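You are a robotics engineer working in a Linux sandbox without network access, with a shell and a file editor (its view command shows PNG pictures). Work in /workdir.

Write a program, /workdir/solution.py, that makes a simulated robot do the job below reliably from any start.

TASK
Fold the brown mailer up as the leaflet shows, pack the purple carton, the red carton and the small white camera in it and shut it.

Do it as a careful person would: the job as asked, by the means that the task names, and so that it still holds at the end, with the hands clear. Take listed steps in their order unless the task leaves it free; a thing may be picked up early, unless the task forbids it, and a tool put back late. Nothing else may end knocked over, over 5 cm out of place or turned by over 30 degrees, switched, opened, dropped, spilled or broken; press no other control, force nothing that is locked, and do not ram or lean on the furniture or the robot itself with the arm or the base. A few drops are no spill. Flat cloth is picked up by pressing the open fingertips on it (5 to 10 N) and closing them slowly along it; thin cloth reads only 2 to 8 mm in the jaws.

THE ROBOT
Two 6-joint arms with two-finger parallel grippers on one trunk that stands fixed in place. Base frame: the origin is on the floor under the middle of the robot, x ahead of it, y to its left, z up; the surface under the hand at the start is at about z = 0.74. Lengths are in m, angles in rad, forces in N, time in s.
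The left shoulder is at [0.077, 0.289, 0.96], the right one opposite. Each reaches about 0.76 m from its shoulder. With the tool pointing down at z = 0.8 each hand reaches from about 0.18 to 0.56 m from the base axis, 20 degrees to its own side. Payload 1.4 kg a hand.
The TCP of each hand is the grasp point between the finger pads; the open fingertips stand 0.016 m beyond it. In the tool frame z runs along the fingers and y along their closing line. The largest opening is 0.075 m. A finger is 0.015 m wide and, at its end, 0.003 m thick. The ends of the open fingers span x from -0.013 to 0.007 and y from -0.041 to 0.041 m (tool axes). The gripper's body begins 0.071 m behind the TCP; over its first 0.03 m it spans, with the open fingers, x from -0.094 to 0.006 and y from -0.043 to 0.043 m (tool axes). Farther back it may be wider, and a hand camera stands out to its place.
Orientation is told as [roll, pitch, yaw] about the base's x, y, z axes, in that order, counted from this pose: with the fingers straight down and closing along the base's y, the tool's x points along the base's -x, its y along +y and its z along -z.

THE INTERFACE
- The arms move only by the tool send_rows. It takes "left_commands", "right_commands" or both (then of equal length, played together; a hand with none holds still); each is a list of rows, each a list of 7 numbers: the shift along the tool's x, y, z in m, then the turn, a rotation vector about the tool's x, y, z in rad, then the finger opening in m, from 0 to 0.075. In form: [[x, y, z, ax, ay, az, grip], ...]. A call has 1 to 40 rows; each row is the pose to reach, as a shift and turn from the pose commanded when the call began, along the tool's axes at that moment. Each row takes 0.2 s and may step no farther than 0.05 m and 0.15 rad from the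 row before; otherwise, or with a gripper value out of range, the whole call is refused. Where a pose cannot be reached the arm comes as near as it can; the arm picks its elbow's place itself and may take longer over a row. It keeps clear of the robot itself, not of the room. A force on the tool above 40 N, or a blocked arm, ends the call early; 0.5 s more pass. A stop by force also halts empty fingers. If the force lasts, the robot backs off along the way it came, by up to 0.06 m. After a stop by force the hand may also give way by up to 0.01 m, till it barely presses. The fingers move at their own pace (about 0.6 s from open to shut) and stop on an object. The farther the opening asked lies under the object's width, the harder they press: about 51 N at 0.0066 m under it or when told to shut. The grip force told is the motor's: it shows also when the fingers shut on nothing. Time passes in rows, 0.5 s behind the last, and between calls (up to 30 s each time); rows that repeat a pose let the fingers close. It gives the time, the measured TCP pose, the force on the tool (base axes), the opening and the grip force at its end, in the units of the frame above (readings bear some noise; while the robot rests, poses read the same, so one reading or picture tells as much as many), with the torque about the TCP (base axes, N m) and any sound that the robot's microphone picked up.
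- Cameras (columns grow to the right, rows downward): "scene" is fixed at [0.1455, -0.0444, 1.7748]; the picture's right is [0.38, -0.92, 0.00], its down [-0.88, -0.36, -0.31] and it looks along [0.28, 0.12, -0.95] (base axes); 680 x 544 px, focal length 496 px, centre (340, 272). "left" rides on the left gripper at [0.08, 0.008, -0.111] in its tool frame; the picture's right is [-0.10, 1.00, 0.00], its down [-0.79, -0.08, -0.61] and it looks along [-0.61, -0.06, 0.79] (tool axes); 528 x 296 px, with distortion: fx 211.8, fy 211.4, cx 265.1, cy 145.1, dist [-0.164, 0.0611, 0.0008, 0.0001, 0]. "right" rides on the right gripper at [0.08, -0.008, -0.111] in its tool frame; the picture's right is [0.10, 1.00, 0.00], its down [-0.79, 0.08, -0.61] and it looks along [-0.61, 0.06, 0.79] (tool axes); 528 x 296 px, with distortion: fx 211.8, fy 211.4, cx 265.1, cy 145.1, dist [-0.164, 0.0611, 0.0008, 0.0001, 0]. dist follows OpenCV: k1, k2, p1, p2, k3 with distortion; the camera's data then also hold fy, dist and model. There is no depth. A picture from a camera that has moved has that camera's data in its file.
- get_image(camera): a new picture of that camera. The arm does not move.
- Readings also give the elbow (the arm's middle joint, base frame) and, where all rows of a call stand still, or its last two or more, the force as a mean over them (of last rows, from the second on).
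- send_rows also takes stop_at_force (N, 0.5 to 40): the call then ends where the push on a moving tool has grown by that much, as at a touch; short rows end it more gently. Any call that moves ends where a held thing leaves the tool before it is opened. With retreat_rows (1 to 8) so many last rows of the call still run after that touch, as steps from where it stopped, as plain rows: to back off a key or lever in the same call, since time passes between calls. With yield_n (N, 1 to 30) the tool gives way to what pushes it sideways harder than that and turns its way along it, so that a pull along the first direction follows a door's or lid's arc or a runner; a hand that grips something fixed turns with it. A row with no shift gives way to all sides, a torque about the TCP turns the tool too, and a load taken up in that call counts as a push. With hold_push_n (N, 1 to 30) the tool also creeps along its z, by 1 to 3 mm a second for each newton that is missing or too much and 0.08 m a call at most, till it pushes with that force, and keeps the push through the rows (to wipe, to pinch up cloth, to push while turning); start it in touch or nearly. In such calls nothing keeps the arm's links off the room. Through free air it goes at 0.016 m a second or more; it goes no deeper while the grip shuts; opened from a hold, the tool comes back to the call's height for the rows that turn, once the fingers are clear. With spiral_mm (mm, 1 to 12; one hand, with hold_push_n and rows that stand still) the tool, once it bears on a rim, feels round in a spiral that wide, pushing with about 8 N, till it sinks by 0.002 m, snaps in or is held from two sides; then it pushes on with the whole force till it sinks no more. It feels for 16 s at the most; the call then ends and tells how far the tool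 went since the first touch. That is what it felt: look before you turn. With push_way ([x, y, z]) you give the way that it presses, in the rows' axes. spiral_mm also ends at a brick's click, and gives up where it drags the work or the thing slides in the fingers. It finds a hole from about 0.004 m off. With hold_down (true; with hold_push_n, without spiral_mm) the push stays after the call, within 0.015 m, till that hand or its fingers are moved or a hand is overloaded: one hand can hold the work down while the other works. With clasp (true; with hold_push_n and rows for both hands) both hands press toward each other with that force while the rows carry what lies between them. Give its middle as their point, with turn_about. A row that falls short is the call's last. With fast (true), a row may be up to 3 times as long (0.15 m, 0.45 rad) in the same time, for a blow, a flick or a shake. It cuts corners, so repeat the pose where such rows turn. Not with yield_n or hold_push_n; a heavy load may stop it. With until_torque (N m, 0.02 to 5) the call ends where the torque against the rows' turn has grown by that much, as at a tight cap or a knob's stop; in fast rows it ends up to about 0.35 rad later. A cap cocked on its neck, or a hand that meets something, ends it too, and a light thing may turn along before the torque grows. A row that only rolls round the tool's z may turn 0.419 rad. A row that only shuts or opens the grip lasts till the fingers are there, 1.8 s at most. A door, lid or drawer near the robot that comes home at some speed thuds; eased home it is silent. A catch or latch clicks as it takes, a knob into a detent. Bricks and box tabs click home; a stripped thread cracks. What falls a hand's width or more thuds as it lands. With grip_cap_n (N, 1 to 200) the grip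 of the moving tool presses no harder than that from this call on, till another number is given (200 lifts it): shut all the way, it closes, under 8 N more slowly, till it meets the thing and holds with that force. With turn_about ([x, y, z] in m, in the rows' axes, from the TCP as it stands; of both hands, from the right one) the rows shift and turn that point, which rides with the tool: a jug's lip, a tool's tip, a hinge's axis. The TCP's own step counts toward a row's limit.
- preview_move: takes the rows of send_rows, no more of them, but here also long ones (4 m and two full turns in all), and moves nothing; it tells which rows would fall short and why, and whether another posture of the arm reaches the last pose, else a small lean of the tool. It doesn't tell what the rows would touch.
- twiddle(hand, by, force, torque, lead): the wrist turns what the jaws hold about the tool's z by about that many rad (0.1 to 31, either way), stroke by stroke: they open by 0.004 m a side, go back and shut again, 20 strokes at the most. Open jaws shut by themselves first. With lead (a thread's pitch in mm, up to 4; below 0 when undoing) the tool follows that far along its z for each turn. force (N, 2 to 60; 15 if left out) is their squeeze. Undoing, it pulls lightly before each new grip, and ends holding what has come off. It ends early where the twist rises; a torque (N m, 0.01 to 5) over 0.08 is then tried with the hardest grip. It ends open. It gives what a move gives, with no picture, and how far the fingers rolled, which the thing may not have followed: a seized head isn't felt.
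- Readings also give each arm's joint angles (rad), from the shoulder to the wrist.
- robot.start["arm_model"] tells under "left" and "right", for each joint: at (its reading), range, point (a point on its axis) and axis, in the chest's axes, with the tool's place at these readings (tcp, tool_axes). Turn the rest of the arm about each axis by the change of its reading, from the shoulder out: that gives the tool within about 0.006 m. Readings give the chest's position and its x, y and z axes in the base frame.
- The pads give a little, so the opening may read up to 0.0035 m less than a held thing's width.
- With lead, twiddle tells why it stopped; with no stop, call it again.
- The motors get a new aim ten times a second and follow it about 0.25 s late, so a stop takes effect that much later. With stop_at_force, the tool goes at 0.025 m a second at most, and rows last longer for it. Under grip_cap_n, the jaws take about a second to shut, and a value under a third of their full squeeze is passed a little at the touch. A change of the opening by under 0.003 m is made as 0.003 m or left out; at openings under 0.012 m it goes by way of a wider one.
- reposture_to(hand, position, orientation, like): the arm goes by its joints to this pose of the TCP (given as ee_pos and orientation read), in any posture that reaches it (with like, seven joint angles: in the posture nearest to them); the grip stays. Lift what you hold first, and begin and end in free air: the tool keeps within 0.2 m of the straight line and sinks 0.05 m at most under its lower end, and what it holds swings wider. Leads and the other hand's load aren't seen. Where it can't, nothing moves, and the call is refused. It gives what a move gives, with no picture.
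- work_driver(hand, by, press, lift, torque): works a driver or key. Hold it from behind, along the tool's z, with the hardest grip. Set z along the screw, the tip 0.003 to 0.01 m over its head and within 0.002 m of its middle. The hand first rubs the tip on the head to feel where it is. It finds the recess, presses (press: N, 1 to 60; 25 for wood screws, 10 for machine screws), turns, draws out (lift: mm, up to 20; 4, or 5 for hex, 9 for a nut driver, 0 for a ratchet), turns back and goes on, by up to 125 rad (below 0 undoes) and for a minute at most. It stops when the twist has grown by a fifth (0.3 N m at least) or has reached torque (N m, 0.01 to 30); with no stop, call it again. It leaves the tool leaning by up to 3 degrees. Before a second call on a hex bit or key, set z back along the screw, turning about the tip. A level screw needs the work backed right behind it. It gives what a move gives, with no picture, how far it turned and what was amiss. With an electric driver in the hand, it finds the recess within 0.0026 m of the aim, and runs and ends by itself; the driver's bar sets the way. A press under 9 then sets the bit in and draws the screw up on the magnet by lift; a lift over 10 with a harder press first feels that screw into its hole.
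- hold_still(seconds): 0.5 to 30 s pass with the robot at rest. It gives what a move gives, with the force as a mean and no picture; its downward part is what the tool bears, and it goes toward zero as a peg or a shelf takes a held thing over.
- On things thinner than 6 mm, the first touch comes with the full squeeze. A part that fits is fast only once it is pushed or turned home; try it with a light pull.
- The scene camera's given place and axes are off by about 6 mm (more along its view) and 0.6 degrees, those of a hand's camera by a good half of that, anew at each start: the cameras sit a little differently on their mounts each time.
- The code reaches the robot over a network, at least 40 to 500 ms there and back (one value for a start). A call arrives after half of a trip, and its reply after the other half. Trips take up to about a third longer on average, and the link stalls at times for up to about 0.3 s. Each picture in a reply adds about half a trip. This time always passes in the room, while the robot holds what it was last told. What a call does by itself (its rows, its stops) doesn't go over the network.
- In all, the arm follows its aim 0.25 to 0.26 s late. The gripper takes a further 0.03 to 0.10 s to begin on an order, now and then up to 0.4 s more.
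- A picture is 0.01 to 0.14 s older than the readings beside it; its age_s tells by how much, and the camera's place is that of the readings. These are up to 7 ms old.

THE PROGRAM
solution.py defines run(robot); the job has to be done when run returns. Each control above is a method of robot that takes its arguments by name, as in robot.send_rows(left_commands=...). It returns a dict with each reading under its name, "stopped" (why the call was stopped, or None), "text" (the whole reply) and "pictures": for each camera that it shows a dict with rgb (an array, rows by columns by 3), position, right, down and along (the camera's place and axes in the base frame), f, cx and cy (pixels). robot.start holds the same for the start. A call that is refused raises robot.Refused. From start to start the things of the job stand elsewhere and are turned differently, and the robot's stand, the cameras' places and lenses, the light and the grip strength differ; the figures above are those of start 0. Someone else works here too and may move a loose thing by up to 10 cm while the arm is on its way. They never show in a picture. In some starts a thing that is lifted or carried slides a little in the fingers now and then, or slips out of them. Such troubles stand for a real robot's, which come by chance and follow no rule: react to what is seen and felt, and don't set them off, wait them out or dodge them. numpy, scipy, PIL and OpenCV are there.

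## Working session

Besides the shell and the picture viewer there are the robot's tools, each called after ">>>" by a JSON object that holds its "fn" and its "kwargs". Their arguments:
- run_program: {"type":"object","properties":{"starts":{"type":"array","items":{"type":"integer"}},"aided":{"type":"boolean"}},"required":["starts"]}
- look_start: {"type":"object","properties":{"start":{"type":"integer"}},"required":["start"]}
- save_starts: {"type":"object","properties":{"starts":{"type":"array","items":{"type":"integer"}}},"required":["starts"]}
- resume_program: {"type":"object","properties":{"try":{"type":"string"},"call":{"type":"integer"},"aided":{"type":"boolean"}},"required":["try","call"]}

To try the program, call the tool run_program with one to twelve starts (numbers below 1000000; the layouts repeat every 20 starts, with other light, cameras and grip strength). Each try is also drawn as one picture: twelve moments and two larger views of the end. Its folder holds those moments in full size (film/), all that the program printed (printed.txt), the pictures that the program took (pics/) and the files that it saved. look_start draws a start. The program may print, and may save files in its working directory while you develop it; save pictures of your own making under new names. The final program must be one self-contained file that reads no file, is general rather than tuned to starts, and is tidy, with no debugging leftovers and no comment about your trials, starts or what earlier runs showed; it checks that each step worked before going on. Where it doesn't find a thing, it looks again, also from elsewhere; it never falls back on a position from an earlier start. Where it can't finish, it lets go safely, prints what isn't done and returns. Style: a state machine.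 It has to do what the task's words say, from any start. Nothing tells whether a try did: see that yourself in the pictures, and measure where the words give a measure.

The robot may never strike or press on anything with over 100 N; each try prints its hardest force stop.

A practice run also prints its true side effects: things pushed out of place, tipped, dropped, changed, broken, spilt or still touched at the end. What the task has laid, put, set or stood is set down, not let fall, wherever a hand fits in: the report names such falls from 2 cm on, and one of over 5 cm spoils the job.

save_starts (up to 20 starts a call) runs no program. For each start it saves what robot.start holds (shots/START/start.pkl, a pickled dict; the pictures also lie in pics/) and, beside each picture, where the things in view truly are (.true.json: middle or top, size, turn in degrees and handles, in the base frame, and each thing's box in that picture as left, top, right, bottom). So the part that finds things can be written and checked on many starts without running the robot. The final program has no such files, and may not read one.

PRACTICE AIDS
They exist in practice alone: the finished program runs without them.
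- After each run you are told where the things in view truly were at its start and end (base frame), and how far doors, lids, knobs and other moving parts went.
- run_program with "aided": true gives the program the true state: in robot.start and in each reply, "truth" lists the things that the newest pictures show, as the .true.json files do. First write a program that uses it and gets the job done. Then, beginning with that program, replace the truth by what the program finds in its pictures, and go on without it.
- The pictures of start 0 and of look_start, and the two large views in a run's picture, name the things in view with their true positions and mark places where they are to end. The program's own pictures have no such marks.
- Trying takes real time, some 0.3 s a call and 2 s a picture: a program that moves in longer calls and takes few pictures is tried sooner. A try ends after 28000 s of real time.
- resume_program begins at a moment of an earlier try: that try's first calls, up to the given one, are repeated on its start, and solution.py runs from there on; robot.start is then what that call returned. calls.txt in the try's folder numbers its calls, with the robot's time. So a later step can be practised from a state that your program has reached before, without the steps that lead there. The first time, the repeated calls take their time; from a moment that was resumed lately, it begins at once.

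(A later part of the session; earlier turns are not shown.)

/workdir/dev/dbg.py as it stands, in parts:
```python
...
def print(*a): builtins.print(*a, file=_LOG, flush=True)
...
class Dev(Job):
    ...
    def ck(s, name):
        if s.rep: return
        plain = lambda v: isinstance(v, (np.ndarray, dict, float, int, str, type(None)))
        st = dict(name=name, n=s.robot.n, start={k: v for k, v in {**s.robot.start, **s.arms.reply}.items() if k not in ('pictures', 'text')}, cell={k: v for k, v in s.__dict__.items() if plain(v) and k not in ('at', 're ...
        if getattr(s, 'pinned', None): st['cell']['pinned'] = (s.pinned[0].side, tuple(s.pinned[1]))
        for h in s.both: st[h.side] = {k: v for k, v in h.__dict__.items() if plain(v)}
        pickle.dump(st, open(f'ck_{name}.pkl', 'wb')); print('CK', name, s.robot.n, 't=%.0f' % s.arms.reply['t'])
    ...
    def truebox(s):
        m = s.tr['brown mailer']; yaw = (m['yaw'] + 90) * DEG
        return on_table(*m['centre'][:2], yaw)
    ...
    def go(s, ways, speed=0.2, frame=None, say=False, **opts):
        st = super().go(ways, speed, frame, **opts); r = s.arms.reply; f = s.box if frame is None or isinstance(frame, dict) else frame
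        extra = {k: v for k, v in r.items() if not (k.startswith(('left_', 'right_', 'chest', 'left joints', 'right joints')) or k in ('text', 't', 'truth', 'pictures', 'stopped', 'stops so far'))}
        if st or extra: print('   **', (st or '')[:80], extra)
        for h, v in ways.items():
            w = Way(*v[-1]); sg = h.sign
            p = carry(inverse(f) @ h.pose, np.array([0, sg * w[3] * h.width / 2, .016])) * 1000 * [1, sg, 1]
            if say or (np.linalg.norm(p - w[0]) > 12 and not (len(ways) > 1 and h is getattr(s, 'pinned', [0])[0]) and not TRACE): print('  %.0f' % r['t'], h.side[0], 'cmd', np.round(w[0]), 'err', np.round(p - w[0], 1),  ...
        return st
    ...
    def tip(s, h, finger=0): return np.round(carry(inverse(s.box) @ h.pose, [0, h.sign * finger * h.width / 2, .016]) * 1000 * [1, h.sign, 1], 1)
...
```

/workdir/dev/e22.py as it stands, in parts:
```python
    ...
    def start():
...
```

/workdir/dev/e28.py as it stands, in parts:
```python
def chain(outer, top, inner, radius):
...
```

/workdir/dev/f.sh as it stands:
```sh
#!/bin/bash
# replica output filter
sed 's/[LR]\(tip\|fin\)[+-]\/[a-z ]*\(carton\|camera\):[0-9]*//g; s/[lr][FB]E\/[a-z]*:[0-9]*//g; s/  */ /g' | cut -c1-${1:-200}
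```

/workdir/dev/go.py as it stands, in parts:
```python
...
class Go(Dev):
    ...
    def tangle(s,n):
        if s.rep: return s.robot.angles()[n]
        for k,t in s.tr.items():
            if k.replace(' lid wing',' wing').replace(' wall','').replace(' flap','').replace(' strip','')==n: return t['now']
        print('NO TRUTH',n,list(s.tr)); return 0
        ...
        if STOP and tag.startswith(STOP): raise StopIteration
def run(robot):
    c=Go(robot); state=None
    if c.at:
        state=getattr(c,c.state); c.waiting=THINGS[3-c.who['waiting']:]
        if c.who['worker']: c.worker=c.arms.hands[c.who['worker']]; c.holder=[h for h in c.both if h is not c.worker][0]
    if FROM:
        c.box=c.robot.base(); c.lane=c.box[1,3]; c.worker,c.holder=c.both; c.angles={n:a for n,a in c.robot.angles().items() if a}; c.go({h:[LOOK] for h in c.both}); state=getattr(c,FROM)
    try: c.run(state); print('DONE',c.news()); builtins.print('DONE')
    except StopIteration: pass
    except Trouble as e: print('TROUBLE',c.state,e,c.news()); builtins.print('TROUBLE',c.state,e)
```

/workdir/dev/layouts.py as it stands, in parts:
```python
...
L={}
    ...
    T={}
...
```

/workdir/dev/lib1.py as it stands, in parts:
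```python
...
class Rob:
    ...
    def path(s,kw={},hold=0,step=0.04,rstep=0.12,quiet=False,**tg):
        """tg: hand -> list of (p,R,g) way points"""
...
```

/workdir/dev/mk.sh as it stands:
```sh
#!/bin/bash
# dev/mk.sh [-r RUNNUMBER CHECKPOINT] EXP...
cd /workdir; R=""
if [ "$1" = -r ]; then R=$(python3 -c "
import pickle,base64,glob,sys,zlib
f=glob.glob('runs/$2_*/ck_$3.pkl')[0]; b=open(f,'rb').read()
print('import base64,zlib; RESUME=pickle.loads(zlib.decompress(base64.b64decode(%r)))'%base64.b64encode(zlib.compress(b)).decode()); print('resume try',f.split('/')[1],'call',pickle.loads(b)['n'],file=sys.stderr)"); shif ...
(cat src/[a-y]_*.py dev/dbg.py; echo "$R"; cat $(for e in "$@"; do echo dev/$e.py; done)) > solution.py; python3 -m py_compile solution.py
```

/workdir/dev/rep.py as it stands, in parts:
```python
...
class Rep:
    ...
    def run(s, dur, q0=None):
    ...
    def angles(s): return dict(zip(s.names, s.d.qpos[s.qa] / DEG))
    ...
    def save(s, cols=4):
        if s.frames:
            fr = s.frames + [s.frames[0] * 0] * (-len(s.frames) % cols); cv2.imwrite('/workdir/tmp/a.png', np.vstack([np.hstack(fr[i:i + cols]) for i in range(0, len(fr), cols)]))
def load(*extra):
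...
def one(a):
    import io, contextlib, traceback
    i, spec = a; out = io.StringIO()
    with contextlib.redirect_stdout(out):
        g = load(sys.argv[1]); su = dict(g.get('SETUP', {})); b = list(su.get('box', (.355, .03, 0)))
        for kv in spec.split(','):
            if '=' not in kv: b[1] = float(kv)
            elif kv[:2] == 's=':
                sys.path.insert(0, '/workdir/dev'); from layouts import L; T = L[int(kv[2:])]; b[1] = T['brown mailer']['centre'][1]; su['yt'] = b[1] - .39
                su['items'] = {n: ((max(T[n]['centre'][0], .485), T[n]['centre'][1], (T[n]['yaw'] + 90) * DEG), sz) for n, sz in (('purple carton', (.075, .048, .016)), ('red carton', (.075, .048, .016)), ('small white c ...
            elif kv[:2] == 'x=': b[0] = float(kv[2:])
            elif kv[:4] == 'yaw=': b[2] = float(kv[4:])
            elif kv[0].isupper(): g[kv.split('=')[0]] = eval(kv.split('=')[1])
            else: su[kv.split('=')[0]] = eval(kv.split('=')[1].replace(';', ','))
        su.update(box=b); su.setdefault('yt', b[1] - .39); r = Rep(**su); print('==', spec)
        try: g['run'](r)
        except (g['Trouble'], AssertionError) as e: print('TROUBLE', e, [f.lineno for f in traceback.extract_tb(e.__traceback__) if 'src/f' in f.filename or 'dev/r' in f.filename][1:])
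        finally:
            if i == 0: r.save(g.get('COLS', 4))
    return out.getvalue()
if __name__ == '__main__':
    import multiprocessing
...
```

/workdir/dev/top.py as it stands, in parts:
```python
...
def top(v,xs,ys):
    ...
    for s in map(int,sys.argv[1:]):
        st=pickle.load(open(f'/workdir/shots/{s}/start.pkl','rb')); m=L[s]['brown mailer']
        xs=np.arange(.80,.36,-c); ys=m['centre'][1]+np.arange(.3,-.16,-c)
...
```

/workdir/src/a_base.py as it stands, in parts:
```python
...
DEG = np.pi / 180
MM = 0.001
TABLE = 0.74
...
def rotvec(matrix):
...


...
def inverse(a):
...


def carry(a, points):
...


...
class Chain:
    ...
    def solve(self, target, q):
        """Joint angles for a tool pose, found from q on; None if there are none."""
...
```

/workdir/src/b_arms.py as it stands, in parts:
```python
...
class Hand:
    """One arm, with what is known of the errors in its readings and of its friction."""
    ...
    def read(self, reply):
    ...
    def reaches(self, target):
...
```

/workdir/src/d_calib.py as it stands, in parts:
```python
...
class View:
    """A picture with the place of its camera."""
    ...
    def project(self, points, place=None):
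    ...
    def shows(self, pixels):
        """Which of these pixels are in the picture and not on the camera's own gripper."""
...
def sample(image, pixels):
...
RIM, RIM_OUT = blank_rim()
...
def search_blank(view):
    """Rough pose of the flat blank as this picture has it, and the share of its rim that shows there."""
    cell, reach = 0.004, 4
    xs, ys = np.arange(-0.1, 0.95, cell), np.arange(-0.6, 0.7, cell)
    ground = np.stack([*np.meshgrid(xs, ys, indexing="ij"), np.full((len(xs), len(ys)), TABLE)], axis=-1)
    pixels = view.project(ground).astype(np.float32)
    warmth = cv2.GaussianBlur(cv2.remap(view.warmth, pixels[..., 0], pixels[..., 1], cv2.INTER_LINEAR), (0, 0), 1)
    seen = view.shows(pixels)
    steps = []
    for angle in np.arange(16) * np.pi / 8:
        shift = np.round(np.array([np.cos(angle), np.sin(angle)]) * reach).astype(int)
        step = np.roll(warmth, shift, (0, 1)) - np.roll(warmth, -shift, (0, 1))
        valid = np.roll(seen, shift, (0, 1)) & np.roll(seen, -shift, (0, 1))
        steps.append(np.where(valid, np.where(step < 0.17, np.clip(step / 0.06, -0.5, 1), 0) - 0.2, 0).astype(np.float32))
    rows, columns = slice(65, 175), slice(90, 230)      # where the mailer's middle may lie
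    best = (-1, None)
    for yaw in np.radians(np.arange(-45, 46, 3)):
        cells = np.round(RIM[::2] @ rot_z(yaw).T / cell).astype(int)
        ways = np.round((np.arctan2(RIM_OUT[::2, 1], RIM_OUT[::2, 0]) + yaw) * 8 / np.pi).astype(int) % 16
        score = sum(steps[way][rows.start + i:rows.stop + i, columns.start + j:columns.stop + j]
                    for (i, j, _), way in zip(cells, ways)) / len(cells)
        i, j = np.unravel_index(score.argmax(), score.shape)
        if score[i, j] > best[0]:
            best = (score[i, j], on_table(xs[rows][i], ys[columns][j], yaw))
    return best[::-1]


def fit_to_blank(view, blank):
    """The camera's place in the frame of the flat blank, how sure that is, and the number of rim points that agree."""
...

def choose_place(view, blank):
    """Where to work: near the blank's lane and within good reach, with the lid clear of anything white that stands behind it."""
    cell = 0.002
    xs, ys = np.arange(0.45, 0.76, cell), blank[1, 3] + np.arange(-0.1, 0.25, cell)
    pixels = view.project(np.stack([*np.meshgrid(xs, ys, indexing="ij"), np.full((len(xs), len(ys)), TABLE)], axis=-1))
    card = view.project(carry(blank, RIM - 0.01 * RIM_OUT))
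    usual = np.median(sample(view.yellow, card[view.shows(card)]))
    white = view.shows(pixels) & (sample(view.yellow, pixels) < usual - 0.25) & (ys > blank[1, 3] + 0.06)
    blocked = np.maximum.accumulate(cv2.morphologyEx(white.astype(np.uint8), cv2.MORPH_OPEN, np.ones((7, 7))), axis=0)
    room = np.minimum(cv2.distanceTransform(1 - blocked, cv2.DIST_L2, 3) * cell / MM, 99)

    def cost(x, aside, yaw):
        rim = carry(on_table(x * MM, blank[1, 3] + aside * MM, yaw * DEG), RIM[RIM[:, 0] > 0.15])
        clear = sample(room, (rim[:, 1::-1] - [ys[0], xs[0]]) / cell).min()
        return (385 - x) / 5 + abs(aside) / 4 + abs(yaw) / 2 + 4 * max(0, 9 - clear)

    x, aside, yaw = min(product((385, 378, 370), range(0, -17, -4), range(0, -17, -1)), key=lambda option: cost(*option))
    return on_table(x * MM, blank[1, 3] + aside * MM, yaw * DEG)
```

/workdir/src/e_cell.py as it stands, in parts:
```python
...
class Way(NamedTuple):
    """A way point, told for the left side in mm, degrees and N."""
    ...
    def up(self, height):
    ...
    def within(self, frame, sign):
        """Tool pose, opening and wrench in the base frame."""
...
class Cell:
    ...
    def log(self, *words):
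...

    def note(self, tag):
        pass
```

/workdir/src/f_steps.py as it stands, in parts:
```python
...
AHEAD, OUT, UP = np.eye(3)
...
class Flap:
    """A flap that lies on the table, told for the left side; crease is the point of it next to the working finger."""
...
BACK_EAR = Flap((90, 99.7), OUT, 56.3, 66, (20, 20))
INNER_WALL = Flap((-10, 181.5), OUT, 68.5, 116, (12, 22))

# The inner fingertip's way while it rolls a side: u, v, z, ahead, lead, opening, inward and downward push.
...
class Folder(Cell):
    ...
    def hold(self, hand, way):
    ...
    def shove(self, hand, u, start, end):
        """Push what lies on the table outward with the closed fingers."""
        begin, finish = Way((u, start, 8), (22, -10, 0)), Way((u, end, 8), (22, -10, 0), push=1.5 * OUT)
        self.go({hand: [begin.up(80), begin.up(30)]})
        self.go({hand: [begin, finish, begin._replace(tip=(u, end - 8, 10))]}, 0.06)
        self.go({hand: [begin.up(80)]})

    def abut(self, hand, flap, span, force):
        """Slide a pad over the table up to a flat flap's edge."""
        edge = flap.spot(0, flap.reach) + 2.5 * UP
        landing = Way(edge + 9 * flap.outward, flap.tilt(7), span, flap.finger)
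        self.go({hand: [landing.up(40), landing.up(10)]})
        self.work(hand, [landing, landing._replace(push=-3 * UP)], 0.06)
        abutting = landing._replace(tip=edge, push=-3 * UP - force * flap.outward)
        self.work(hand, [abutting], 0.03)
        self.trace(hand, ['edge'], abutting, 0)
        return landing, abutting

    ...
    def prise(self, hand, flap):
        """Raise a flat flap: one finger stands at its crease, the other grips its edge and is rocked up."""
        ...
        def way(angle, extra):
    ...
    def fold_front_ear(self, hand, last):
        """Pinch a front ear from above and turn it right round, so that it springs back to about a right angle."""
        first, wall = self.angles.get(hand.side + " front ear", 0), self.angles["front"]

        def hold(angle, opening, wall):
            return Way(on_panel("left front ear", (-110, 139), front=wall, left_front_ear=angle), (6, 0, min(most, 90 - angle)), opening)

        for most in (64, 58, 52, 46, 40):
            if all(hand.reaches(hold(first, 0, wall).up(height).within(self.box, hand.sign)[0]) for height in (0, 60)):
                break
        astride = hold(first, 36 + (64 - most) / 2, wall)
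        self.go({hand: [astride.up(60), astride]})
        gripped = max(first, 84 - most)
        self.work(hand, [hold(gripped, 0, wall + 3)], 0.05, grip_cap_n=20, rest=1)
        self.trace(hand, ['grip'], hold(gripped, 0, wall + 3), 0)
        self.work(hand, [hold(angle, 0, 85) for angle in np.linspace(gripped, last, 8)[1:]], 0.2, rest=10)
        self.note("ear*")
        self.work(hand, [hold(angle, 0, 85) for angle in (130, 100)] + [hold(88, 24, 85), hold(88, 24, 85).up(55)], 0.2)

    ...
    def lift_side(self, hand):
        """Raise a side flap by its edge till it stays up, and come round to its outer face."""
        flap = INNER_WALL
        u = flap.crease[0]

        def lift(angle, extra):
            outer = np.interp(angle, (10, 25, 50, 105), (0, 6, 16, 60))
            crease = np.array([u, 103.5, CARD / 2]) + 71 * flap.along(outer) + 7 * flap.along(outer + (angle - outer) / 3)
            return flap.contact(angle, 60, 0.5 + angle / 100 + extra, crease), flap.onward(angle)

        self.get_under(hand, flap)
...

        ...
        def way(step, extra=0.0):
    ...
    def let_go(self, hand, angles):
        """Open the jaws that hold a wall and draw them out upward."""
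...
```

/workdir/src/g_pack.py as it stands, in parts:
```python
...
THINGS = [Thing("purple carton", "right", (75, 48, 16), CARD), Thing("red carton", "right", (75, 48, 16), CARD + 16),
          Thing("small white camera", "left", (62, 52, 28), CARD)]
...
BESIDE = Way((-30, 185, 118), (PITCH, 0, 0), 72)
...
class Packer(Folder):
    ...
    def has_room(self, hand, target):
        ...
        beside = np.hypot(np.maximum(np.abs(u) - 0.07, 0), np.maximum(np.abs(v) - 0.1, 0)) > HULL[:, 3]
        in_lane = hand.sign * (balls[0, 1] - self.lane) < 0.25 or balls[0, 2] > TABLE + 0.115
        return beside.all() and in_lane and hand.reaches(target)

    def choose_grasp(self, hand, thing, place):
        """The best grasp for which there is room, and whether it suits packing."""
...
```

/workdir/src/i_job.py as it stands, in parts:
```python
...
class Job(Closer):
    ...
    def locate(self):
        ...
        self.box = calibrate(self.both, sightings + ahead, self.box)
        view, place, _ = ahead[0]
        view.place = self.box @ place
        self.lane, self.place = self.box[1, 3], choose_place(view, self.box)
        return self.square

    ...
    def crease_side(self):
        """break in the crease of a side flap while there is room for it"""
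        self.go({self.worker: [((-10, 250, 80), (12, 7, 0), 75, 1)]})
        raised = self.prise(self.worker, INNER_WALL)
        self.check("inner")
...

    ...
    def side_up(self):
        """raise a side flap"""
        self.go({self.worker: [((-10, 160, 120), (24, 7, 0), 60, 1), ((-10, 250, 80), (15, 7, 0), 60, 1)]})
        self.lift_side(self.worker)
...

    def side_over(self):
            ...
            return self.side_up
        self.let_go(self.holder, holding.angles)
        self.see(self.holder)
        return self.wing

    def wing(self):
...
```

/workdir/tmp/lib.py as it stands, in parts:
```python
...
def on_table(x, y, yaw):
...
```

```bash
cd /workdir && sed -i "s/'stopped', 'stops so far'))}/'stopped', 'stops so far') or not v)}/" dev/dbg.py && cat > dev/g.sh <<'E'
#!/bin/bash
# compact replica summary: dev/g.sh EXP specs...
cd /workdir; python3 dev/rep.py "$@" > tmp/r.txt 2>&1
python3 - <<'P'
import re
st=''; out=''; fl={}
def flush():
    global out,fl
    print(out,' '.join(f'{k}={v}' for k,v in fl.items())); out=''; fl={}
for l in open('/workdir/tmp/r.txt'):
    for k,v in re.findall(r'!(\S+)=(-?\d+)',l): fl[st+':'+k]=min(int(v),fl.get(st+':'+k,99))
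    if l.startswith('=='): flush(); out=l.strip()[:40]+' ::'
    elif l.startswith('--'): st=l.split()[1]
    elif l.startswith(('TROUBLE','DONE','Trace')) or 'Error' in l:
        if l[:25] not in out: out+=' '+l.strip()[:110]+' |'
flush()
P
E
chmod +x dev/g.sh
cat > tmp/t.py <<'E'
exec(open('/workdir/dev/top.py').read().split("if __name__")[0])
ims=[]; c=.0015
for s in range(20):
    st=pickle.load(open(f'/workdir/shots/{s}/start.pkl','rb')); m=L[s]['brown mailer']; B0=on_table(*m['centre'][:2],(m['yaw']+90)*DEG); row=[]
    for cam,sg in (('left',1),('right',-1)):
        v=View(st['pictures'][cam],Hand(cam,st))
        sb,sc=search_blank(v); ok=np.linalg.norm(sb[:2,3]-B0[:2,3])<.07
        place,_,n=fit_to_blank(v,sb if ok else B0); v.place=B0@place
        xs=np.arange(.47,.26,-c); ys=m['centre'][1]+sg*np.arange(.22,.37,c)[::-sg]
        im=top(v,xs,ys)[:140,:100].copy()
        for d in (.25,.30): k=int(abs(ys[0]-m['centre'][1]-sg*d)/c); im[::3,k]=(255,255,255)
        row.append(im)
    im=np.hstack(row); cv2.putText(im,f'{s}',(90,14),0,.45,(0,255,255),2); ims.append(cv2.copyMakeBorder(im,2,2,3,3,0))
cv2.imwrite('/workdir/tmp/a.png',np.vstack([np.hstack(ims[i:i+5]) for i in range(0,len(ims),5)]))
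E
python3 tmp/t.py
```

```text
(no output)
```

View /workdir/tmp/a.png

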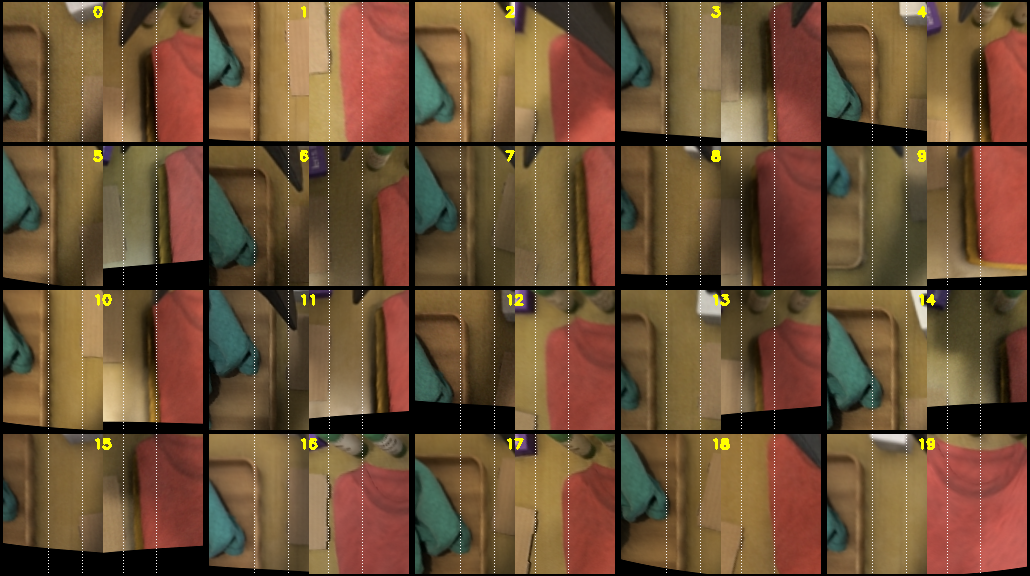

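```bash
cd /workdir && python3 - <<'E'
p='/workdir/src/d_calib.py'; s=open(p).read()
a=s.index('def choose_place')
s=s[:a]+'''def grid(xs, ys, height=0.0):
    return np.stack([*np.meshgrid(xs, ys, indexing="ij"), np.full((len(xs), len(ys)), TABLE + height)], axis=-1)


def usual(view, image, points):
    """The median of an image over those of the points that the view shows."""
    pixels = view.project(points)
    return np.median(sample(image, pixels[view.shows(pixels)]))


def free_beside(view, blank):
    """How far the table is free from the middle of the flat blank towards the side of the view's hand."""
    aside = np.arange(0.255, 0.35, 0.002)
    ground = grid(np.arange(0.31, 0.39, 0.004), blank[1, 3] + view.hand.sign * aside, 0.012)
    pixels = view.project(ground)
    seen = view.shows(pixels) & (np.abs(carry(inverse(blank), ground)[..., 1]) > 0.255)
    taken = seen & (sample(view.warmth, pixels) > usual(view, view.warmth, carry(blank, RIM + 0.012 * RIM_OUT)) + 0.05)
    share = np.convolve(taken.sum(axis=0) / np.maximum(seen.sum(axis=0), 5), np.ones(5) / 5, "same")
    return aside[share > 0.5].min(initial=aside[-1])


def choose_place(view, blank, lane):
    """Where to work: in the middle of the lane and within good reach, with the lid clear of anything white behind it."""
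    cell = 0.002
    xs, ys = np.arange(0.45, 0.78, cell), blank[1, 3] + np.arange(-0.1, 0.25, cell)
    pixels = view.project(grid(xs, ys))
    card = usual(view, view.yellow, carry(blank, RIM - 0.01 * RIM_OUT))
    white = view.shows(pixels) & (sample(view.yellow, pixels) < card - 0.25) & (ys > blank[1, 3] + 0.06)
    blocked = np.maximum.accumulate(cv2.morphologyEx(white.astype(np.uint8), cv2.MORPH_OPEN, np.ones((7, 7))), axis=0)
    room = np.minimum(cv2.distanceTransform(1 - blocked, cv2.DIST_L2, 3) * cell / MM, 99)

    def place(nearer, aside, yaw):
        return on_table((385 - 1.5 * yaw - nearer) * MM, lane + aside * MM, yaw * DEG)

    def cost(option):
        rim = carry(place(*option), RIM[RIM[:, 0] > 0.15])
        clear = sample(room, (rim[:, 1::-1] - [ys[0], xs[0]]) / cell).min()
        return np.abs(option) @ (0.2, 0.2, 0.5) + 4 * max(0, 8 - clear)

    return place(*min(product((0, 7, 14), range(0, -17, -4), range(0, -17, -1)), key=cost))
'''
s=s.replace('''    ground = np.stack([*np.meshgrid(xs, ys, indexing="ij"), np.full((len(xs), len(ys)), TABLE)], axis=-1)
    pixels = view.project(ground).astype(np.float32)''','''    pixels = view.project(grid(xs, ys)).astype(np.float32)''')
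open(p,'w').write(s)
p='/workdir/src/i_job.py'; s=open(p).read()
s=s.replace('''        view, place, _ = ahead[0]
        view.place = self.box @ place
        self.lane, self.place = self.box[1, 3], choose_place(view, self.box)
''','''        for view, place, _ in sightings + ahead:
            view.place = self.box @ place
        left, right = (free_beside(view, self.box) for view, *_ in sightings)
        self.log('free', left / MM, right / MM)
        self.lane = self.box[1, 3] + np.clip((left - right) / 2, -0.025, 0.025)
        self.place = choose_place(ahead[0][0], self.box, self.lane)
''')
open(p,'w').write(s)
p='/workdir/src/f_steps.py'; s=open(p).read()
s=s.replace('''        begin, finish = Way((u, start, 8), (22, -10, 0)), Way((u, end, 8), (22, -10, 0), push=1.5 * OUT)
        self.go({hand: [begin.up(80), begin.up(30)]})
        self.go({hand: [begin, finish, begin._replace(tip=(u, end - 8, 10))]}, 0.06)
        self.go({hand: [begin.up(80)]})
''','''        for ahead in range(22, 50, 4):
            begin = Way((u, start, 9), (ahead, 0, 0))
            above = begin._replace(tip=(u - 30, start + 15, 75))
            if all(self.reaches(hand, way) for way in (above, begin.up(35))):
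                break
        self.go({hand: [above, begin.up(35)]})
        self.go({hand: [begin, begin._replace(tip=(u, end, 9), push=1.5 * OUT), begin._replace(tip=(u, end - 8, 11))]}, 0.06)
        self.go({hand: [above]})
''')
s=s.replace("all(hand.reaches(hold(first, 0, wall).up(height).within(self.box, hand.sign)[0]) for height in (0, 60))","all(self.reaches(hand, hold(first, 0, wall).up(height)) for height in (0, 60))")
open(p,'w').write(s)
p='/workdir/src/e_cell.py'; s=open(p).read()
s=s.replace('''    def note(self''','''    def reaches(self, hand, way):
        return hand.reaches(way.within(self.box, hand.sign)[0])

    def note(self''')
open(p,'w').write(s)
E
cat > tmp/t.py <<'E'
exec(open('/workdir/dev/top.py').read().split("if __name__")[0])
for s in range(20):
    st=pickle.load(open(f'/workdir/shots/{s}/start.pkl','rb')); m=L[s]['brown mailer']; B0=on_table(*m['centre'][:2],(m['yaw']+90)*DEG); V=[]
    for cam,sg in (('left',1),('right',-1)):
        v=View(st['pictures'][cam],Hand(cam,st))
        sb,sc=search_blank(v); ok=np.linalg.norm(sb[:2,3]-B0[:2,3])<.07
        place,_,n=fit_to_blank(v,sb if ok else B0); v.place=B0@place; V.append(v)
    l,r=(free_beside(v,B0) for v in V); lane=B0[1,3]+np.clip((l-r)/2,-.025,.025); P=choose_place(V[0],B0,lane); t=L[s].get('folded red t-shirt')
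    print(s,'%.0f %.0f'%(l*1e3,r*1e3),'(%.0f)'%(1e3*(B0[1,3]-t['centre'][1]-.0945)) if t else '','-> %.0f %.0f %.0f'%(P[0,3]*1e3,P[1,3]*1e3,rotvec(P[:3,:3])[2]/DEG),end=' | ')
E
python3 tmp/t.py
```

```text
0 297 287  -> 388 18 -2 | 1 289 273 (292) -> 385 136 0 | 2 283 277 (298) -> 408 37 -15 | 3 295 295 (286) -> 385 123 0 | 4 287 303  -> 385 70 0 | 5 285 261  -> 385 -4 0 | 6 269 319  -> 397 -76 -8 | 7 275 321  -> 385 -32 0 | 8 315 271  -> 385 72 0 | 9 307 287 (273) -> 385 -30 0 | 10 293 259 (286) -> 385 39 0 | 11 265 287  -> 385 -9 0 | 12 283 273 (298) -> 409 27 -16 | 13 313 257 (267) -> 385 29 0 | 14 259 335 (324) -> 396 -14 -7 | 15 315 259 (263) -> 385 75 0 | 16 285 255 (292) -> 397 94 -8 | 17 257 257 (324) -> 400 60 -10 | 18 267 297 (312) -> 385 33 0 | 19 307 255 (271) -> 388 83 -2 | 
```

```bash
cd /workdir && python3 - <<'E'
p='/workdir/src/d_calib.py'; s=open(p).read()
s=s.replace('''    taken = seen & (sample(view.warmth, pixels) > usual(view, view.warmth, carry(blank, RIM + 0.012 * RIM_OUT)) + 0.05)
''','''    warmer = seen * (sample(view.warmth, pixels) - usual(view, view.warmth, carry(blank, RIM + 0.012 * RIM_OUT)))
    taken = warmer > max(0.05, 0.4 * np.percentile(warmer, 97))
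''').replace("* aside, 0.012)","* aside, 0.02)").replace("np.arange(0.255, 0.35, 0.002)","np.arange(0.255, 0.37, 0.002)")
open(p,'w').write(s)
E
python3 tmp/t.py; dev/g.sh go s=1,STOP=\'clamp\' s=12,x=.409,yaw=-16,STOP=\'clamp\' s=6,-0.076,x=.397,yaw=-8,STOP=\'clamp\' s=16,STOP=\'clamp\' | cut -c1-420
```

```text
0 293 287  -> 390 20 -3 | 1 285 283 (292) -> 385 129 0 | 2 279 287 (298) -> 404 30 -13 | 3 291 295 (286) -> 385 121 0 | 4 283 301  -> 385 69 0 | 5 281 311  -> 385 -31 0 | 6 265 319  -> 397 -76 -8 | 7 273 319  -> 385 -32 0 | 8 311 271  -> 385 70 0 | 9 303 287 (273) -> 385 -32 0 | 10 289 295 (286) -> 385 19 0 | 11 263 327  -> 385 -23 0 | 12 281 285 (298) -> 409 28 -16 | 13 307 273 (267) -> 385 21 0 | 14 259 333 (324) -> 396 -14 -7 | 15 311 273 (263) -> 385 69 0 | 16 283 277 (292) -> 392 82 -5 | 17 255 309 (324) -> 390 35 -3 | 18 261 305 (312) -> 385 26 0 | 19 303 255 (271) -> 386 82 -1 |  
== s=1,STOP='clamp' :: 
== s=12,x=.409,yaw=-16,STOP='clamp' :: crease_side_r:Rcam~shelf=7 front_ear_r:Lfore~Rj5=23
== s=6,-0.076,x=.397,yaw=-8,STOP='clamp' :: crease_side_r:Rtip+~shirts=10 crease_side_r:Rfin+~shirts=1
== s=16,STOP='clamp' :: 
```

```bash
cd /workdir && python3 - <<'E'
p='/workdir/src/f_steps.py'; s=open(p).read()
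s=s.replace('''INNER_WALL = Flap((-10, 181.5), OUT, 68.5, 116, (12, 22))
''','')
s=s.replace('''    def abut(self''','''    def side_flap(self, hand):
        """The inner wall of a flat side, worked on far enough ahead to keep the hand's camera off the robot's shelf."""
        x = carry(self.box, (0, 0.255 * hand.sign, 0))[0] / MM
        return Flap((np.clip(372 - x, -10, 25), 181.5), OUT, 68.5, 116, (12, 22))

    def abut(self''')
s=s.replace("flap = INNER_WALL","flap = self.side_flap(hand)")
open(p,'w').write(s)
p='/workdir/src/i_job.py'; s=open(p).read()
s=s.replace('''[((-10, 250, 80), (12, 7, 0), 75, 1)]})
        raised = self.prise(self.worker, INNER_WALL)''','''[((0, 250, 80), (12, 7, 0), 75, 1)]})
        raised = self.prise(self.worker, self.side_flap(self.worker))''')
s=s.replace("((-10, 250, 80), (15, 7, 0), 60, 1)","((0, 250, 80), (15, 7, 0), 60, 1)")
open(p,'w').write(s)
p='/workdir/dev/go.py'; s=open(p).read()
s=s.replace("        if s.rep: return s.robot.angles()[n]","        if s.rep: return 90 if s.state=='clamp' else s.robot.angles()[n]")
s=s.replace("def run(robot):","BOXED={'front':90,'back':90,'front ear':90,'back ear':90,'outer':90,'top':90,'inner':90}\ndef run(robot):")
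open(p,'w').write(s)
p='/workdir/dev/rep.py'; s=open(p).read()
s=s.replace("        su.update(box=b);","        if g.get('BOXED') and g.get('FROM') in ('wing', 'fill', 'shut') and 'angles' not in su: su['angles'] = dict(g['BOXED'], wing=0 if g['FROM'] == 'wing' else 92)\n        su.update(box=b);")
open(p,'w').write(s)
E
dev/g.sh go s=1,STOP=\'wing\' s=12,x=.409,yaw=-16,STOP=\'wing\' s=1,FROM=\'wing\' s=12,x=.409,yaw=-16,FROM=\'wing\' s=6,-0.076,x=.397,yaw=-8,yt=-.46,FROM=\'wing\' s=15,0.069,FROM=\'wing\' | cut -c1-500
```

```text
 
== s=1,STOP='wing' :: side_up_l:Lfin+~tray=10 side_over_l:Lcam~shelf=0 side_over_l:Lbrk~shelf=0 side_up_r:Lcam~shelf=10 side_over_r:Lcam~shelf=9
== s=12,x=.409,yaw=-16,STOP='wing' :: TROUBLE side_over the tabs of the left side do not click in     box 413 30 z-0 yaw -15 |  | | front_ear_r:Lfore~Rj5=23
== s=1,FROM='wing' :: TROUBLE fill there is no room to grasp the small white camera     box 373 132 z-0 yaw 1 |  | | wing_l:Rcam~shelf=0 wing_l:Rbrk~shelf=2 wing_r:Lcam~shelf=0 wing_r:Lbrk~shelf=0 wing_r1:Lcam~shelf=0 wing_r1:Lbrk~shelf=0
== s=12,x=.409,yaw=-16,FROM='wing' :: TROUBLE fill there is no room to grasp the red carton     box 403 42 z-0 yaw -16 |  | | wing_l:Rcam~shelf=0 wing_l:Rbrk~shelf=4
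== s=6,-0.076,x=.397,yaw=-8,yt=-.46,FROM :: TROUBLE fill there is no room to grasp the small white camera     box 469 -54 z63 yaw 3 |  | | wing_l:Rcam~shelf=0 wing_l:Rbrk~shelf=0 wing_r:Lcam~shelf=8 wing_r1:Lcam~shelf=9
== s=15,0.069,FROM='wing' :: TROUBLE wing four attempts to fold a wing of the lid have failed     box 367 59 z-0 yaw -2 |  | | wing_l:Rcam~shelf=0 wing_l:Rbrk~shelf=1 wing_r:Lcam~shelf=0 wing_r:Lbrk~shelf=0 wing_r1:Lcam~shelf=0 wing_r1:Lbrk~shelf=0 wing_r2:Lcam~shelf=0 wing_r2:Lbrk~shelf=0 wing_r3:Lcam~shelf=0 wing_r3:Lbrk~shelf=0
```

```bash
cd /workdir && awk '/^==/{n++} n==1' tmp/r.txt | awk '/-- side_over_l/{p=1} p' | grep -E 'shelf|^--' | dev/f.sh 150 | head -8; echo; awk '/^==/{n++} n==6' tmp/r.txt | dev/f.sh 170 | head -22; awk '/^==/{n++} n==5' tmp/r.txt | grep -E '^--|see|held|over' | dev/f.sh 130 | head -24
```

```text
-- side_over_l box 382 128 z2 yaw 2 | | 
 pressed err [ 30. -14.1 32.4] x0.0 w20.4 F37 box 411 119 z-0 yaw -8 | ltop=32[19..32] linner=123 | Rfin-/rBE:10 Rtip+/rBE:3 Rfin+/rBE:17 Ltip+/louter
 swept err [26.7 -6.5 20.6] x0.0 w14.6 F16 box 410 120 z-0 yaw -6 | front=86[76..86] back=86[79..86] lFE=90[90..94] lBE=90 louter=89 ltop=84[32..84] l
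 home err [-15.9 2.4 -14.3] x0.0 w15.0 F19 box 394 128 z-0 yaw 0 | ltop=87 linner=90 | Rfin+/rFE:6 Rfin-/rBE:12 Rtip+/rBE:12 Rfin+/rBE:7 Lfin+/louter:
 see right {} box 395 129 z0 yaw 1 | lid=-1 ltop=90 rFE=89 | Lrail/front:23 Lfin-/front:10 Rfin-/rFE:9 Rfin+/rFE:14 Rfin-/rBE:8 Rtip+/rBE:5 Ltip-/linn
-- side_up_r box 395 129 z0 yaw 1 | | 
 25.3 err [-0.5 2.4 -0.3] x0.2 w50.6 F-2 box 395 129 z0 yaw 1 | router=4[-0..4] rtop=3 rinner=11[6..11] | Lrail/front:8 Lfin-/front:2 Lfin+/louter:31 
 51.9 err [ 0. 5.3 -0.7] x0.9 w40.6 F-1 box 395 129 z0 yaw 2 | router=14[4..14] rtop=11[3..11] rinner=23[11..23] | Lrail/front:7 Lfin-/front:2 Ltip+/l

== s=15,0.069,FROM='wing'
-- wing_l box 385 69 z-0 yaw -0 | | 
 see left {} box 385 69 z-0 yaw 0 | | Rtip+/router:9 Rfin+/router:9 Rtip-/rinner:10 Rfin-/rinner:14 !Rcam~shelf=6
 24.5 err [-0. -0.5 -0.8] x-0.0 w-0.0 F-1 box 382 69 z-0 yaw 1 | back=92 lid=9[-0..9] lwing=13[-0..13] | Rtip+/router:37 Rfin+/router:25 Rtip-/rinner:17 Rfin-/rinner:17 L
 53.6 err [ 7.1 3.5 -0.4] x1.0 w-0.2 F-1 box 381 68 z0 yaw 2 | lwing=28[13..28] | Ltip-/lwing:4 Lfin-/lwing:2 Rtip+/router:33 Rfin+/router:26 Rtip-/rinner:17 Rfin-/rinner
 82.7 err [ 6. -0.3 1.8] x1.1 w-0.2 F-2 box 383 68 z2 yaw 1 | lid=4[4..9] lwing=72[28..72] | Ltip-/lwing:5 Lfin-/lwing:1 Rtip+/router:55 Rtip-/rinner:16 Rfin-/rinner:16 R
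 111.8 err [11.6 -3.7 11.4] x-0.0 w-0.2 F-0 box 385 67 z3 yaw -0 | back=89 lid=-3[-3..4] lwing=110[72..110] | Ltip-/lwing:7 Rtip+/router:78 Rfin+/router:43 Rtip-/rinner:1
 140.9 err [12.7 -7.3 16.5] x-1.5 w-0.1 F6 box 384 68 z2 yaw 0 | lid=-10[-10..-3] lwing=147[110..147] | Ltip-/lwing:9 Rtip+/router:76 Rfin+/router:42 Rtip-/rinner:15 Rfin
 170.0 err [12.2 0.1 13.4] x-2.0 w-0.0 F4 box 384 67 z-0 yaw 0 | lid=-12 lwing=169[147..169] | Ltip-/lwing:4 Rtip+/router:68 Rfin+/router:34 Rtip-/rinner:16 Rfin-/rinner:
over* box 383 67 z-0 yaw 0 | | Ltip-/lwing:4 Rtip+/router:17 Rfin+/router:18 Rtip-/rinner:13 Rfin-/rinner:22 Ltip+/lwing:1 !Rcam~shelf=0 !Rbrk~shelf=1
 see left {'left wing': 94} box 383 67 z-0 yaw 0 | lid=-1[-13..-1] lwing=94[94..170] | Ltip+/lwing:1 Ltip-/lwing:4 Rtip+/router:16 Rfin+/router:18 Rtip-/rinner:14 Rfin-/r
-- wing_r box 383 67 z-0 yaw 0 | | 
 see right {} box 382 66 z-0 yaw -0 | | Ltip+/louter:9 Lfin+/louter:9 Ltip-/linner:12 Lfin-/linner:11 !Lcam~shelf=0 !Lbrk~shelf=8
 24.5 err [-14.2 -2.9 -4.7] x-1.5 w-0.0 F-1 box 383 69 z-0 yaw 1 | back=90 lid=2 rwing=2[-0..8] | Ltip+/louter:17 Lfin+/louter:17 Ltip-/linner:12 Lfin-/linner:15 Rtip-/rw
 53.6 err [-7.8 -4.9 0.5] x-2.0 w-0.0 F-1 box 383 68 z-0 yaw 0 | | Ltip+/louter:12 Lfin+/louter:12 Ltip-/linner:12 Lfin-/linner:13 Rfin-/rwing:1 !Lcam~shelf=0 !Lbrk~shelf
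 82.7 err [-2.9 -7. 4.4] x-2.0 w0.0 F-1 box 382 67 z-0 yaw -0 | | Ltip+/louter:11 Lfin+/louter:12 Ltip-/linner:17 Lfin-/linner:16 !Lcam~shelf=0 !Lbrk~shelf=10
 111.8 err [ 5.4 -12.4 13.2] x-2.0 w0.0 F-1 box 381 66 z-0 yaw -1 | | Ltip+/louter:11 Lfin+/louter:12 Ltip-/linner:17 Lfin-/linner:16 !Lcam~shelf=0 !Lbrk~shelf=7
 140.9 err [ 12.4 -11.9 18.7] x-2.0 w0.0 F2 box 379 64 z-0 yaw -2 | | Ltip+/louter:11 Lfin+/louter:12 Ltip-/linner:17 Lfin-/linner:16 !Lcam~shelf=0 !Lbrk~shelf=2
 170.0 err [14.2 -3.2 17.5] x-2.0 w-0.0 F3 box 379 64 z-0 yaw -2 | lid=-11[-11..1] | Ltip+/louter:12 Lfin+/louter:12 Ltip-/linner:17 Lfin-/linner:20 Rtip+/lid:3 !Lcam~she
over* box 378 63 z-0 yaw -1 | | Rtip+/lid:3 Ltip+/louter:17 Lfin+/louter:17 Ltip-/linner:15 Lfin-/linner:21 !Lcam~shelf=0 !Lbrk~shelf=0
 see right {'right wing': -1} box 379 65 z-0 yaw -0 | lid=-1[-12..-1] rwing=-1 | Rtip+/lid:3 Ltip+/louter:17 Lfin+/louter:17 Ltip-/linner:16 Lfin-/linner:21 Rfin+/rwing:1
-- wing_r1 box 379 65 z-0 yaw -0 | | 
-- wing_l box 397 -76 z-0 yaw -8 | | 
 see left {} box 396 -76 z-0 yaw -8 | | Rtip+/router:9 Rfin+/router:9 Rtip-/rinner:10 Rfin-/rinner:14 !Rcam~shelf=0 !Rbrk~shelf=10
over* box 395 -79 z-0 yaw -8 | | Ltip-/lwing:4 Rtip+/router:17 Rfin+/router:18 Rtip-/rinner:13 Rfin-/rinner:22 !Rcam~shelf=0 !Rbrk
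 see left {'left wing': 92} box 394 -79 z-0 yaw -8 | lid=-1[-13..-1] lwing=92[92..167] | Ltip-/lwing:5 Rtip+/router:17 Rfin+/route
-- wing_r box 394 -79 z-0 yaw -8 | | 
 see right {} box 394 -79 z-0 yaw -8 | | Ltip+/louter:11 Lfin+/louter:11 Ltip-/linner:12 Lfin-/linner:13
over* box 398 -74 z2 yaw -6 | | Rtip-/rwing:5 Ltip+/louter:17 Lfin+/louter:18 Ltip-/linner:8 Lfin-/linner:26 !Lcam~shelf=8
 see right {'right wing': 83} box 396 -73 z-0 yaw -8 | lid=0[-13..0] rwing=83[83..150] | Rtip-/rwing:5 Ltip+/louter:17 Lfin+/loute
-- wing_r1 box 396 -73 z-0 yaw -8 | | 
 see right {} box 395 -73 z-0 yaw -9 | | Ltip+/louter:11 Lfin+/louter:12 Ltip-/linner:12 Lfin-/linner:12
over* box 395 -73 z1 yaw -8 | rwing=168[163..168] | Rtip-/rwing:4 Ltip+/louter:17 Lfin+/louter:18 Ltip-/linner:14 Lfin-/linner:21 
 see right {'right wing': 93} box 395 -71 z-0 yaw -9 | lid=-1[-11..-1] rwing=93[93..168] | Rtip-/rwing:4 Ltip+/louter:16 Lfin+/lou
-- fill_l3 box 395 -71 z-0 yaw -9 | | 
held [ 31. 9. -16.] False
held [32. -0. 0.] True
 over err [-1.2 0.6 42.3] x0.0 w47.9 F4 box 394 -71 z-0 yaw -9 | | 
 see right {} box 393 -70 z-0 yaw -8 | | base/purple carton:4 
-- fill_l2 box 393 -70 z-0 yaw -8 | | 
held [32. -0. 0.] True
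 over err [-1.1 0.6 26.4] x0.0 w47.8 F4 box 473 -59 z63 yaw 3 | lid=10 | Rcam/rtop:1
 see right {} box 470 -55 z63 yaw 3 | | 
-- fill_l1 box 470 -55 z63 yaw 3 | | 
```

```bash
cd /workdir && python3 - <<'E'
p='/workdir/src/i_job.py'; s=open(p).read()
s=s.replace('''        self.let_go(self.holder, holding.angles)
        self.see(self.holder)
        return self.wing
''','''        return self.move_out

    def move_out(self):
        """move the folded mailer to where there is room to fill and shut it"""
        hand, hold = self.pinned
        eased = hold._replace(push=-2 * UP, twist=(0, 0, 0))
        self.go({hand: [eased]}, 0.06, self.pinned_at)
        self.box = on_table(0.41, np.clip(0.02, self.lane - 0.02, self.lane + 0.02), 0)
        self.go({hand: [eased]}, 0.05, rest=2)
        self.let_go(hand, hold.angles)
        self.see(hand)
        return self.wing
''')
s=s.replace('''        self.lane = self.box[1, 3] + np.clip((left - right) / 2, -0.025, 0.025)
''','''        self.lane = self.box[1, 3] + np.clip((left - right) / 2, -0.025, 0.025)
''')
open(p,'w').write(s)
p='/workdir/src/g_pack.py'; s=open(p).read()
s=s.replace("hand.sign * (balls[0, 1] - self.lane) < 0.25 or","hand.sign * (balls[0, 1] - self.lane) < 0.268 or")
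open(p,'w').write(s)
E
cat > dev/grasps.py <<'E'
import sys; sys.path.insert(0,'/workdir/dev'); sys.argv=['x']
import rep; from layouts import L; import numpy as np
g=rep.load('go'); globals().update({k:v for k,v in g.items() if k[:2]!='__' and k!='L'})
LANE=[20,129,34,121,69,-31,-76,-32,70,-32,19,-23,32,21,-14,69,82,35,26,82]
r=rep.Rep(); c=Go(r); rng=np.random.default_rng(0); bad=0; N=0
for s in range(20):
    c.lane=LANE[s]/1e3; c.box=on_table(.41,np.clip(.02,c.lane-.02,c.lane+.02),0); o=f'{s:2d}'
    for t in THINGS:
        h=c.arms.hands[t.side]; h.aim=h.chain.solve(BESIDE.within(c.box,h.sign)[0],h.chain.at); T=L[s][t.name]; x,y=T['centre'][:2]; yaw=((T['yaw']+180)%180-90)*DEG
        x=max(x,.48); y=c.lane+h.sign*max(h.sign*(y-c.lane),.215 if x<.56 else .18)
        try: w,su=c.choose_grasp(h,t,on_table(x,y,yaw)); o+=' | %s %s %d'%(np.round(w.angles),'ok' if su else 'STAGE',w.tip[0])
        except Trouble:
            o+=' | NONE(%.0f,%.0f,%.0f)'%(x*1e3,(y-c.lane)*1e3,yaw/DEG)
    if 'NONE' in o or o.count('STAGE')>1: print(o)
E
python3 dev/grasps.py
```

```text
(no output)
```

```bash
cd /workdir && dev/g.sh go s=1,0.109,x=.41,FROM=\'wing\' s=6,-0.056,x=.41,FROM=\'wing\' s=15,0.049,x=.41,FROM=\'wing\' s=12,0.02,x=.41,FROM=\'wing\' | cut -c1-300; grep -E '^==|see.*(wing|lid)' tmp/r.txt | sed 's/|.*//; s/  */ /g' | cut -c1-70 | paste -sd' ' | cut -c1-1300; dev/mk.sh go
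```

```text
 
== s=1,0.109,x=.41,FROM='wing' :: TROUBLE fill there is no room to grasp the small white camera     box 397 114 z-0 yaw 1 |  | | wing_r:Lcam~shelf=0 wing_r:Lbrk~shelf=10 wing_r1:Lcam~shelf=0 wing_r1:Lbrk~shelf=7
== s=6,-0.056,x=.41,FROM='wing' :: TROUBLE fill there is no room to grasp the small white camera     box 405 -50 z-0 yaw 0 |  | | wing_l:Rcam~shelf=3 wing_r:Lcam~shelf=8 wing_r1:Lcam~shelf=9
== s=15,0.049,x=.41,FROM='wing' :: TROUBLE shut the right hand cannot reach [ 0.481 -0.077  0.88 ]     box 402 60 z-0 yaw 36 | lid=46[46..73] tuc | wing_l:Rcam~shelf=9 wing_r:Lcam~shelf=1 wing_r1:Lcam~shelf=0 fill_l1:Ltip+~tray=2 fill_l1:Lfin+~tray=2
== s=12,0.02,x=.41,FROM='wing' :: TROUBLE fill there is no room to grasp the red carton     box 404 24 z-0 yaw -0 |  | | wing_l:Rcam~shelf=8 wing_r:Lcam~shelf=3 wing_r1:Lcam~shelf=3
== s=1,0.109,x=.41,FROM='wing'  see left {'left wing': 91} box 407 106 z-0 yaw 1   see right {'right wing': 83} box 403 111 z-0 yaw 0   see right {'right wing': 94} box 400 113 z-0 yaw -0  == s=6,-0.056,x=.41,FROM='wing'  see left {'left wing': 92} box 408 -59 z-0 yaw 0   see right {'right wing': 81} box 409 -52 z-0 yaw -0   see right {'right wing': 93} box 408 -51 z-0 yaw -1  == s=15,0.049,x=.41,FROM='wing'  see left {'left wing': 93} box 409 46 z-0 yaw 0   see right {'right wing': 83} box 407 52 z-0 yaw -0   see right {'right wing': 93} box 404 54 z-0 yaw -1  == s=12,0.02,x=.41,FROM='wing'  see left {'left wing': 91} box 409 17 z-0 yaw 0   see right {'right wing': 84} box 408 23 z-0 yaw -0   see right {'right wing': 93} box 406 24 z-0 yaw -1 
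```

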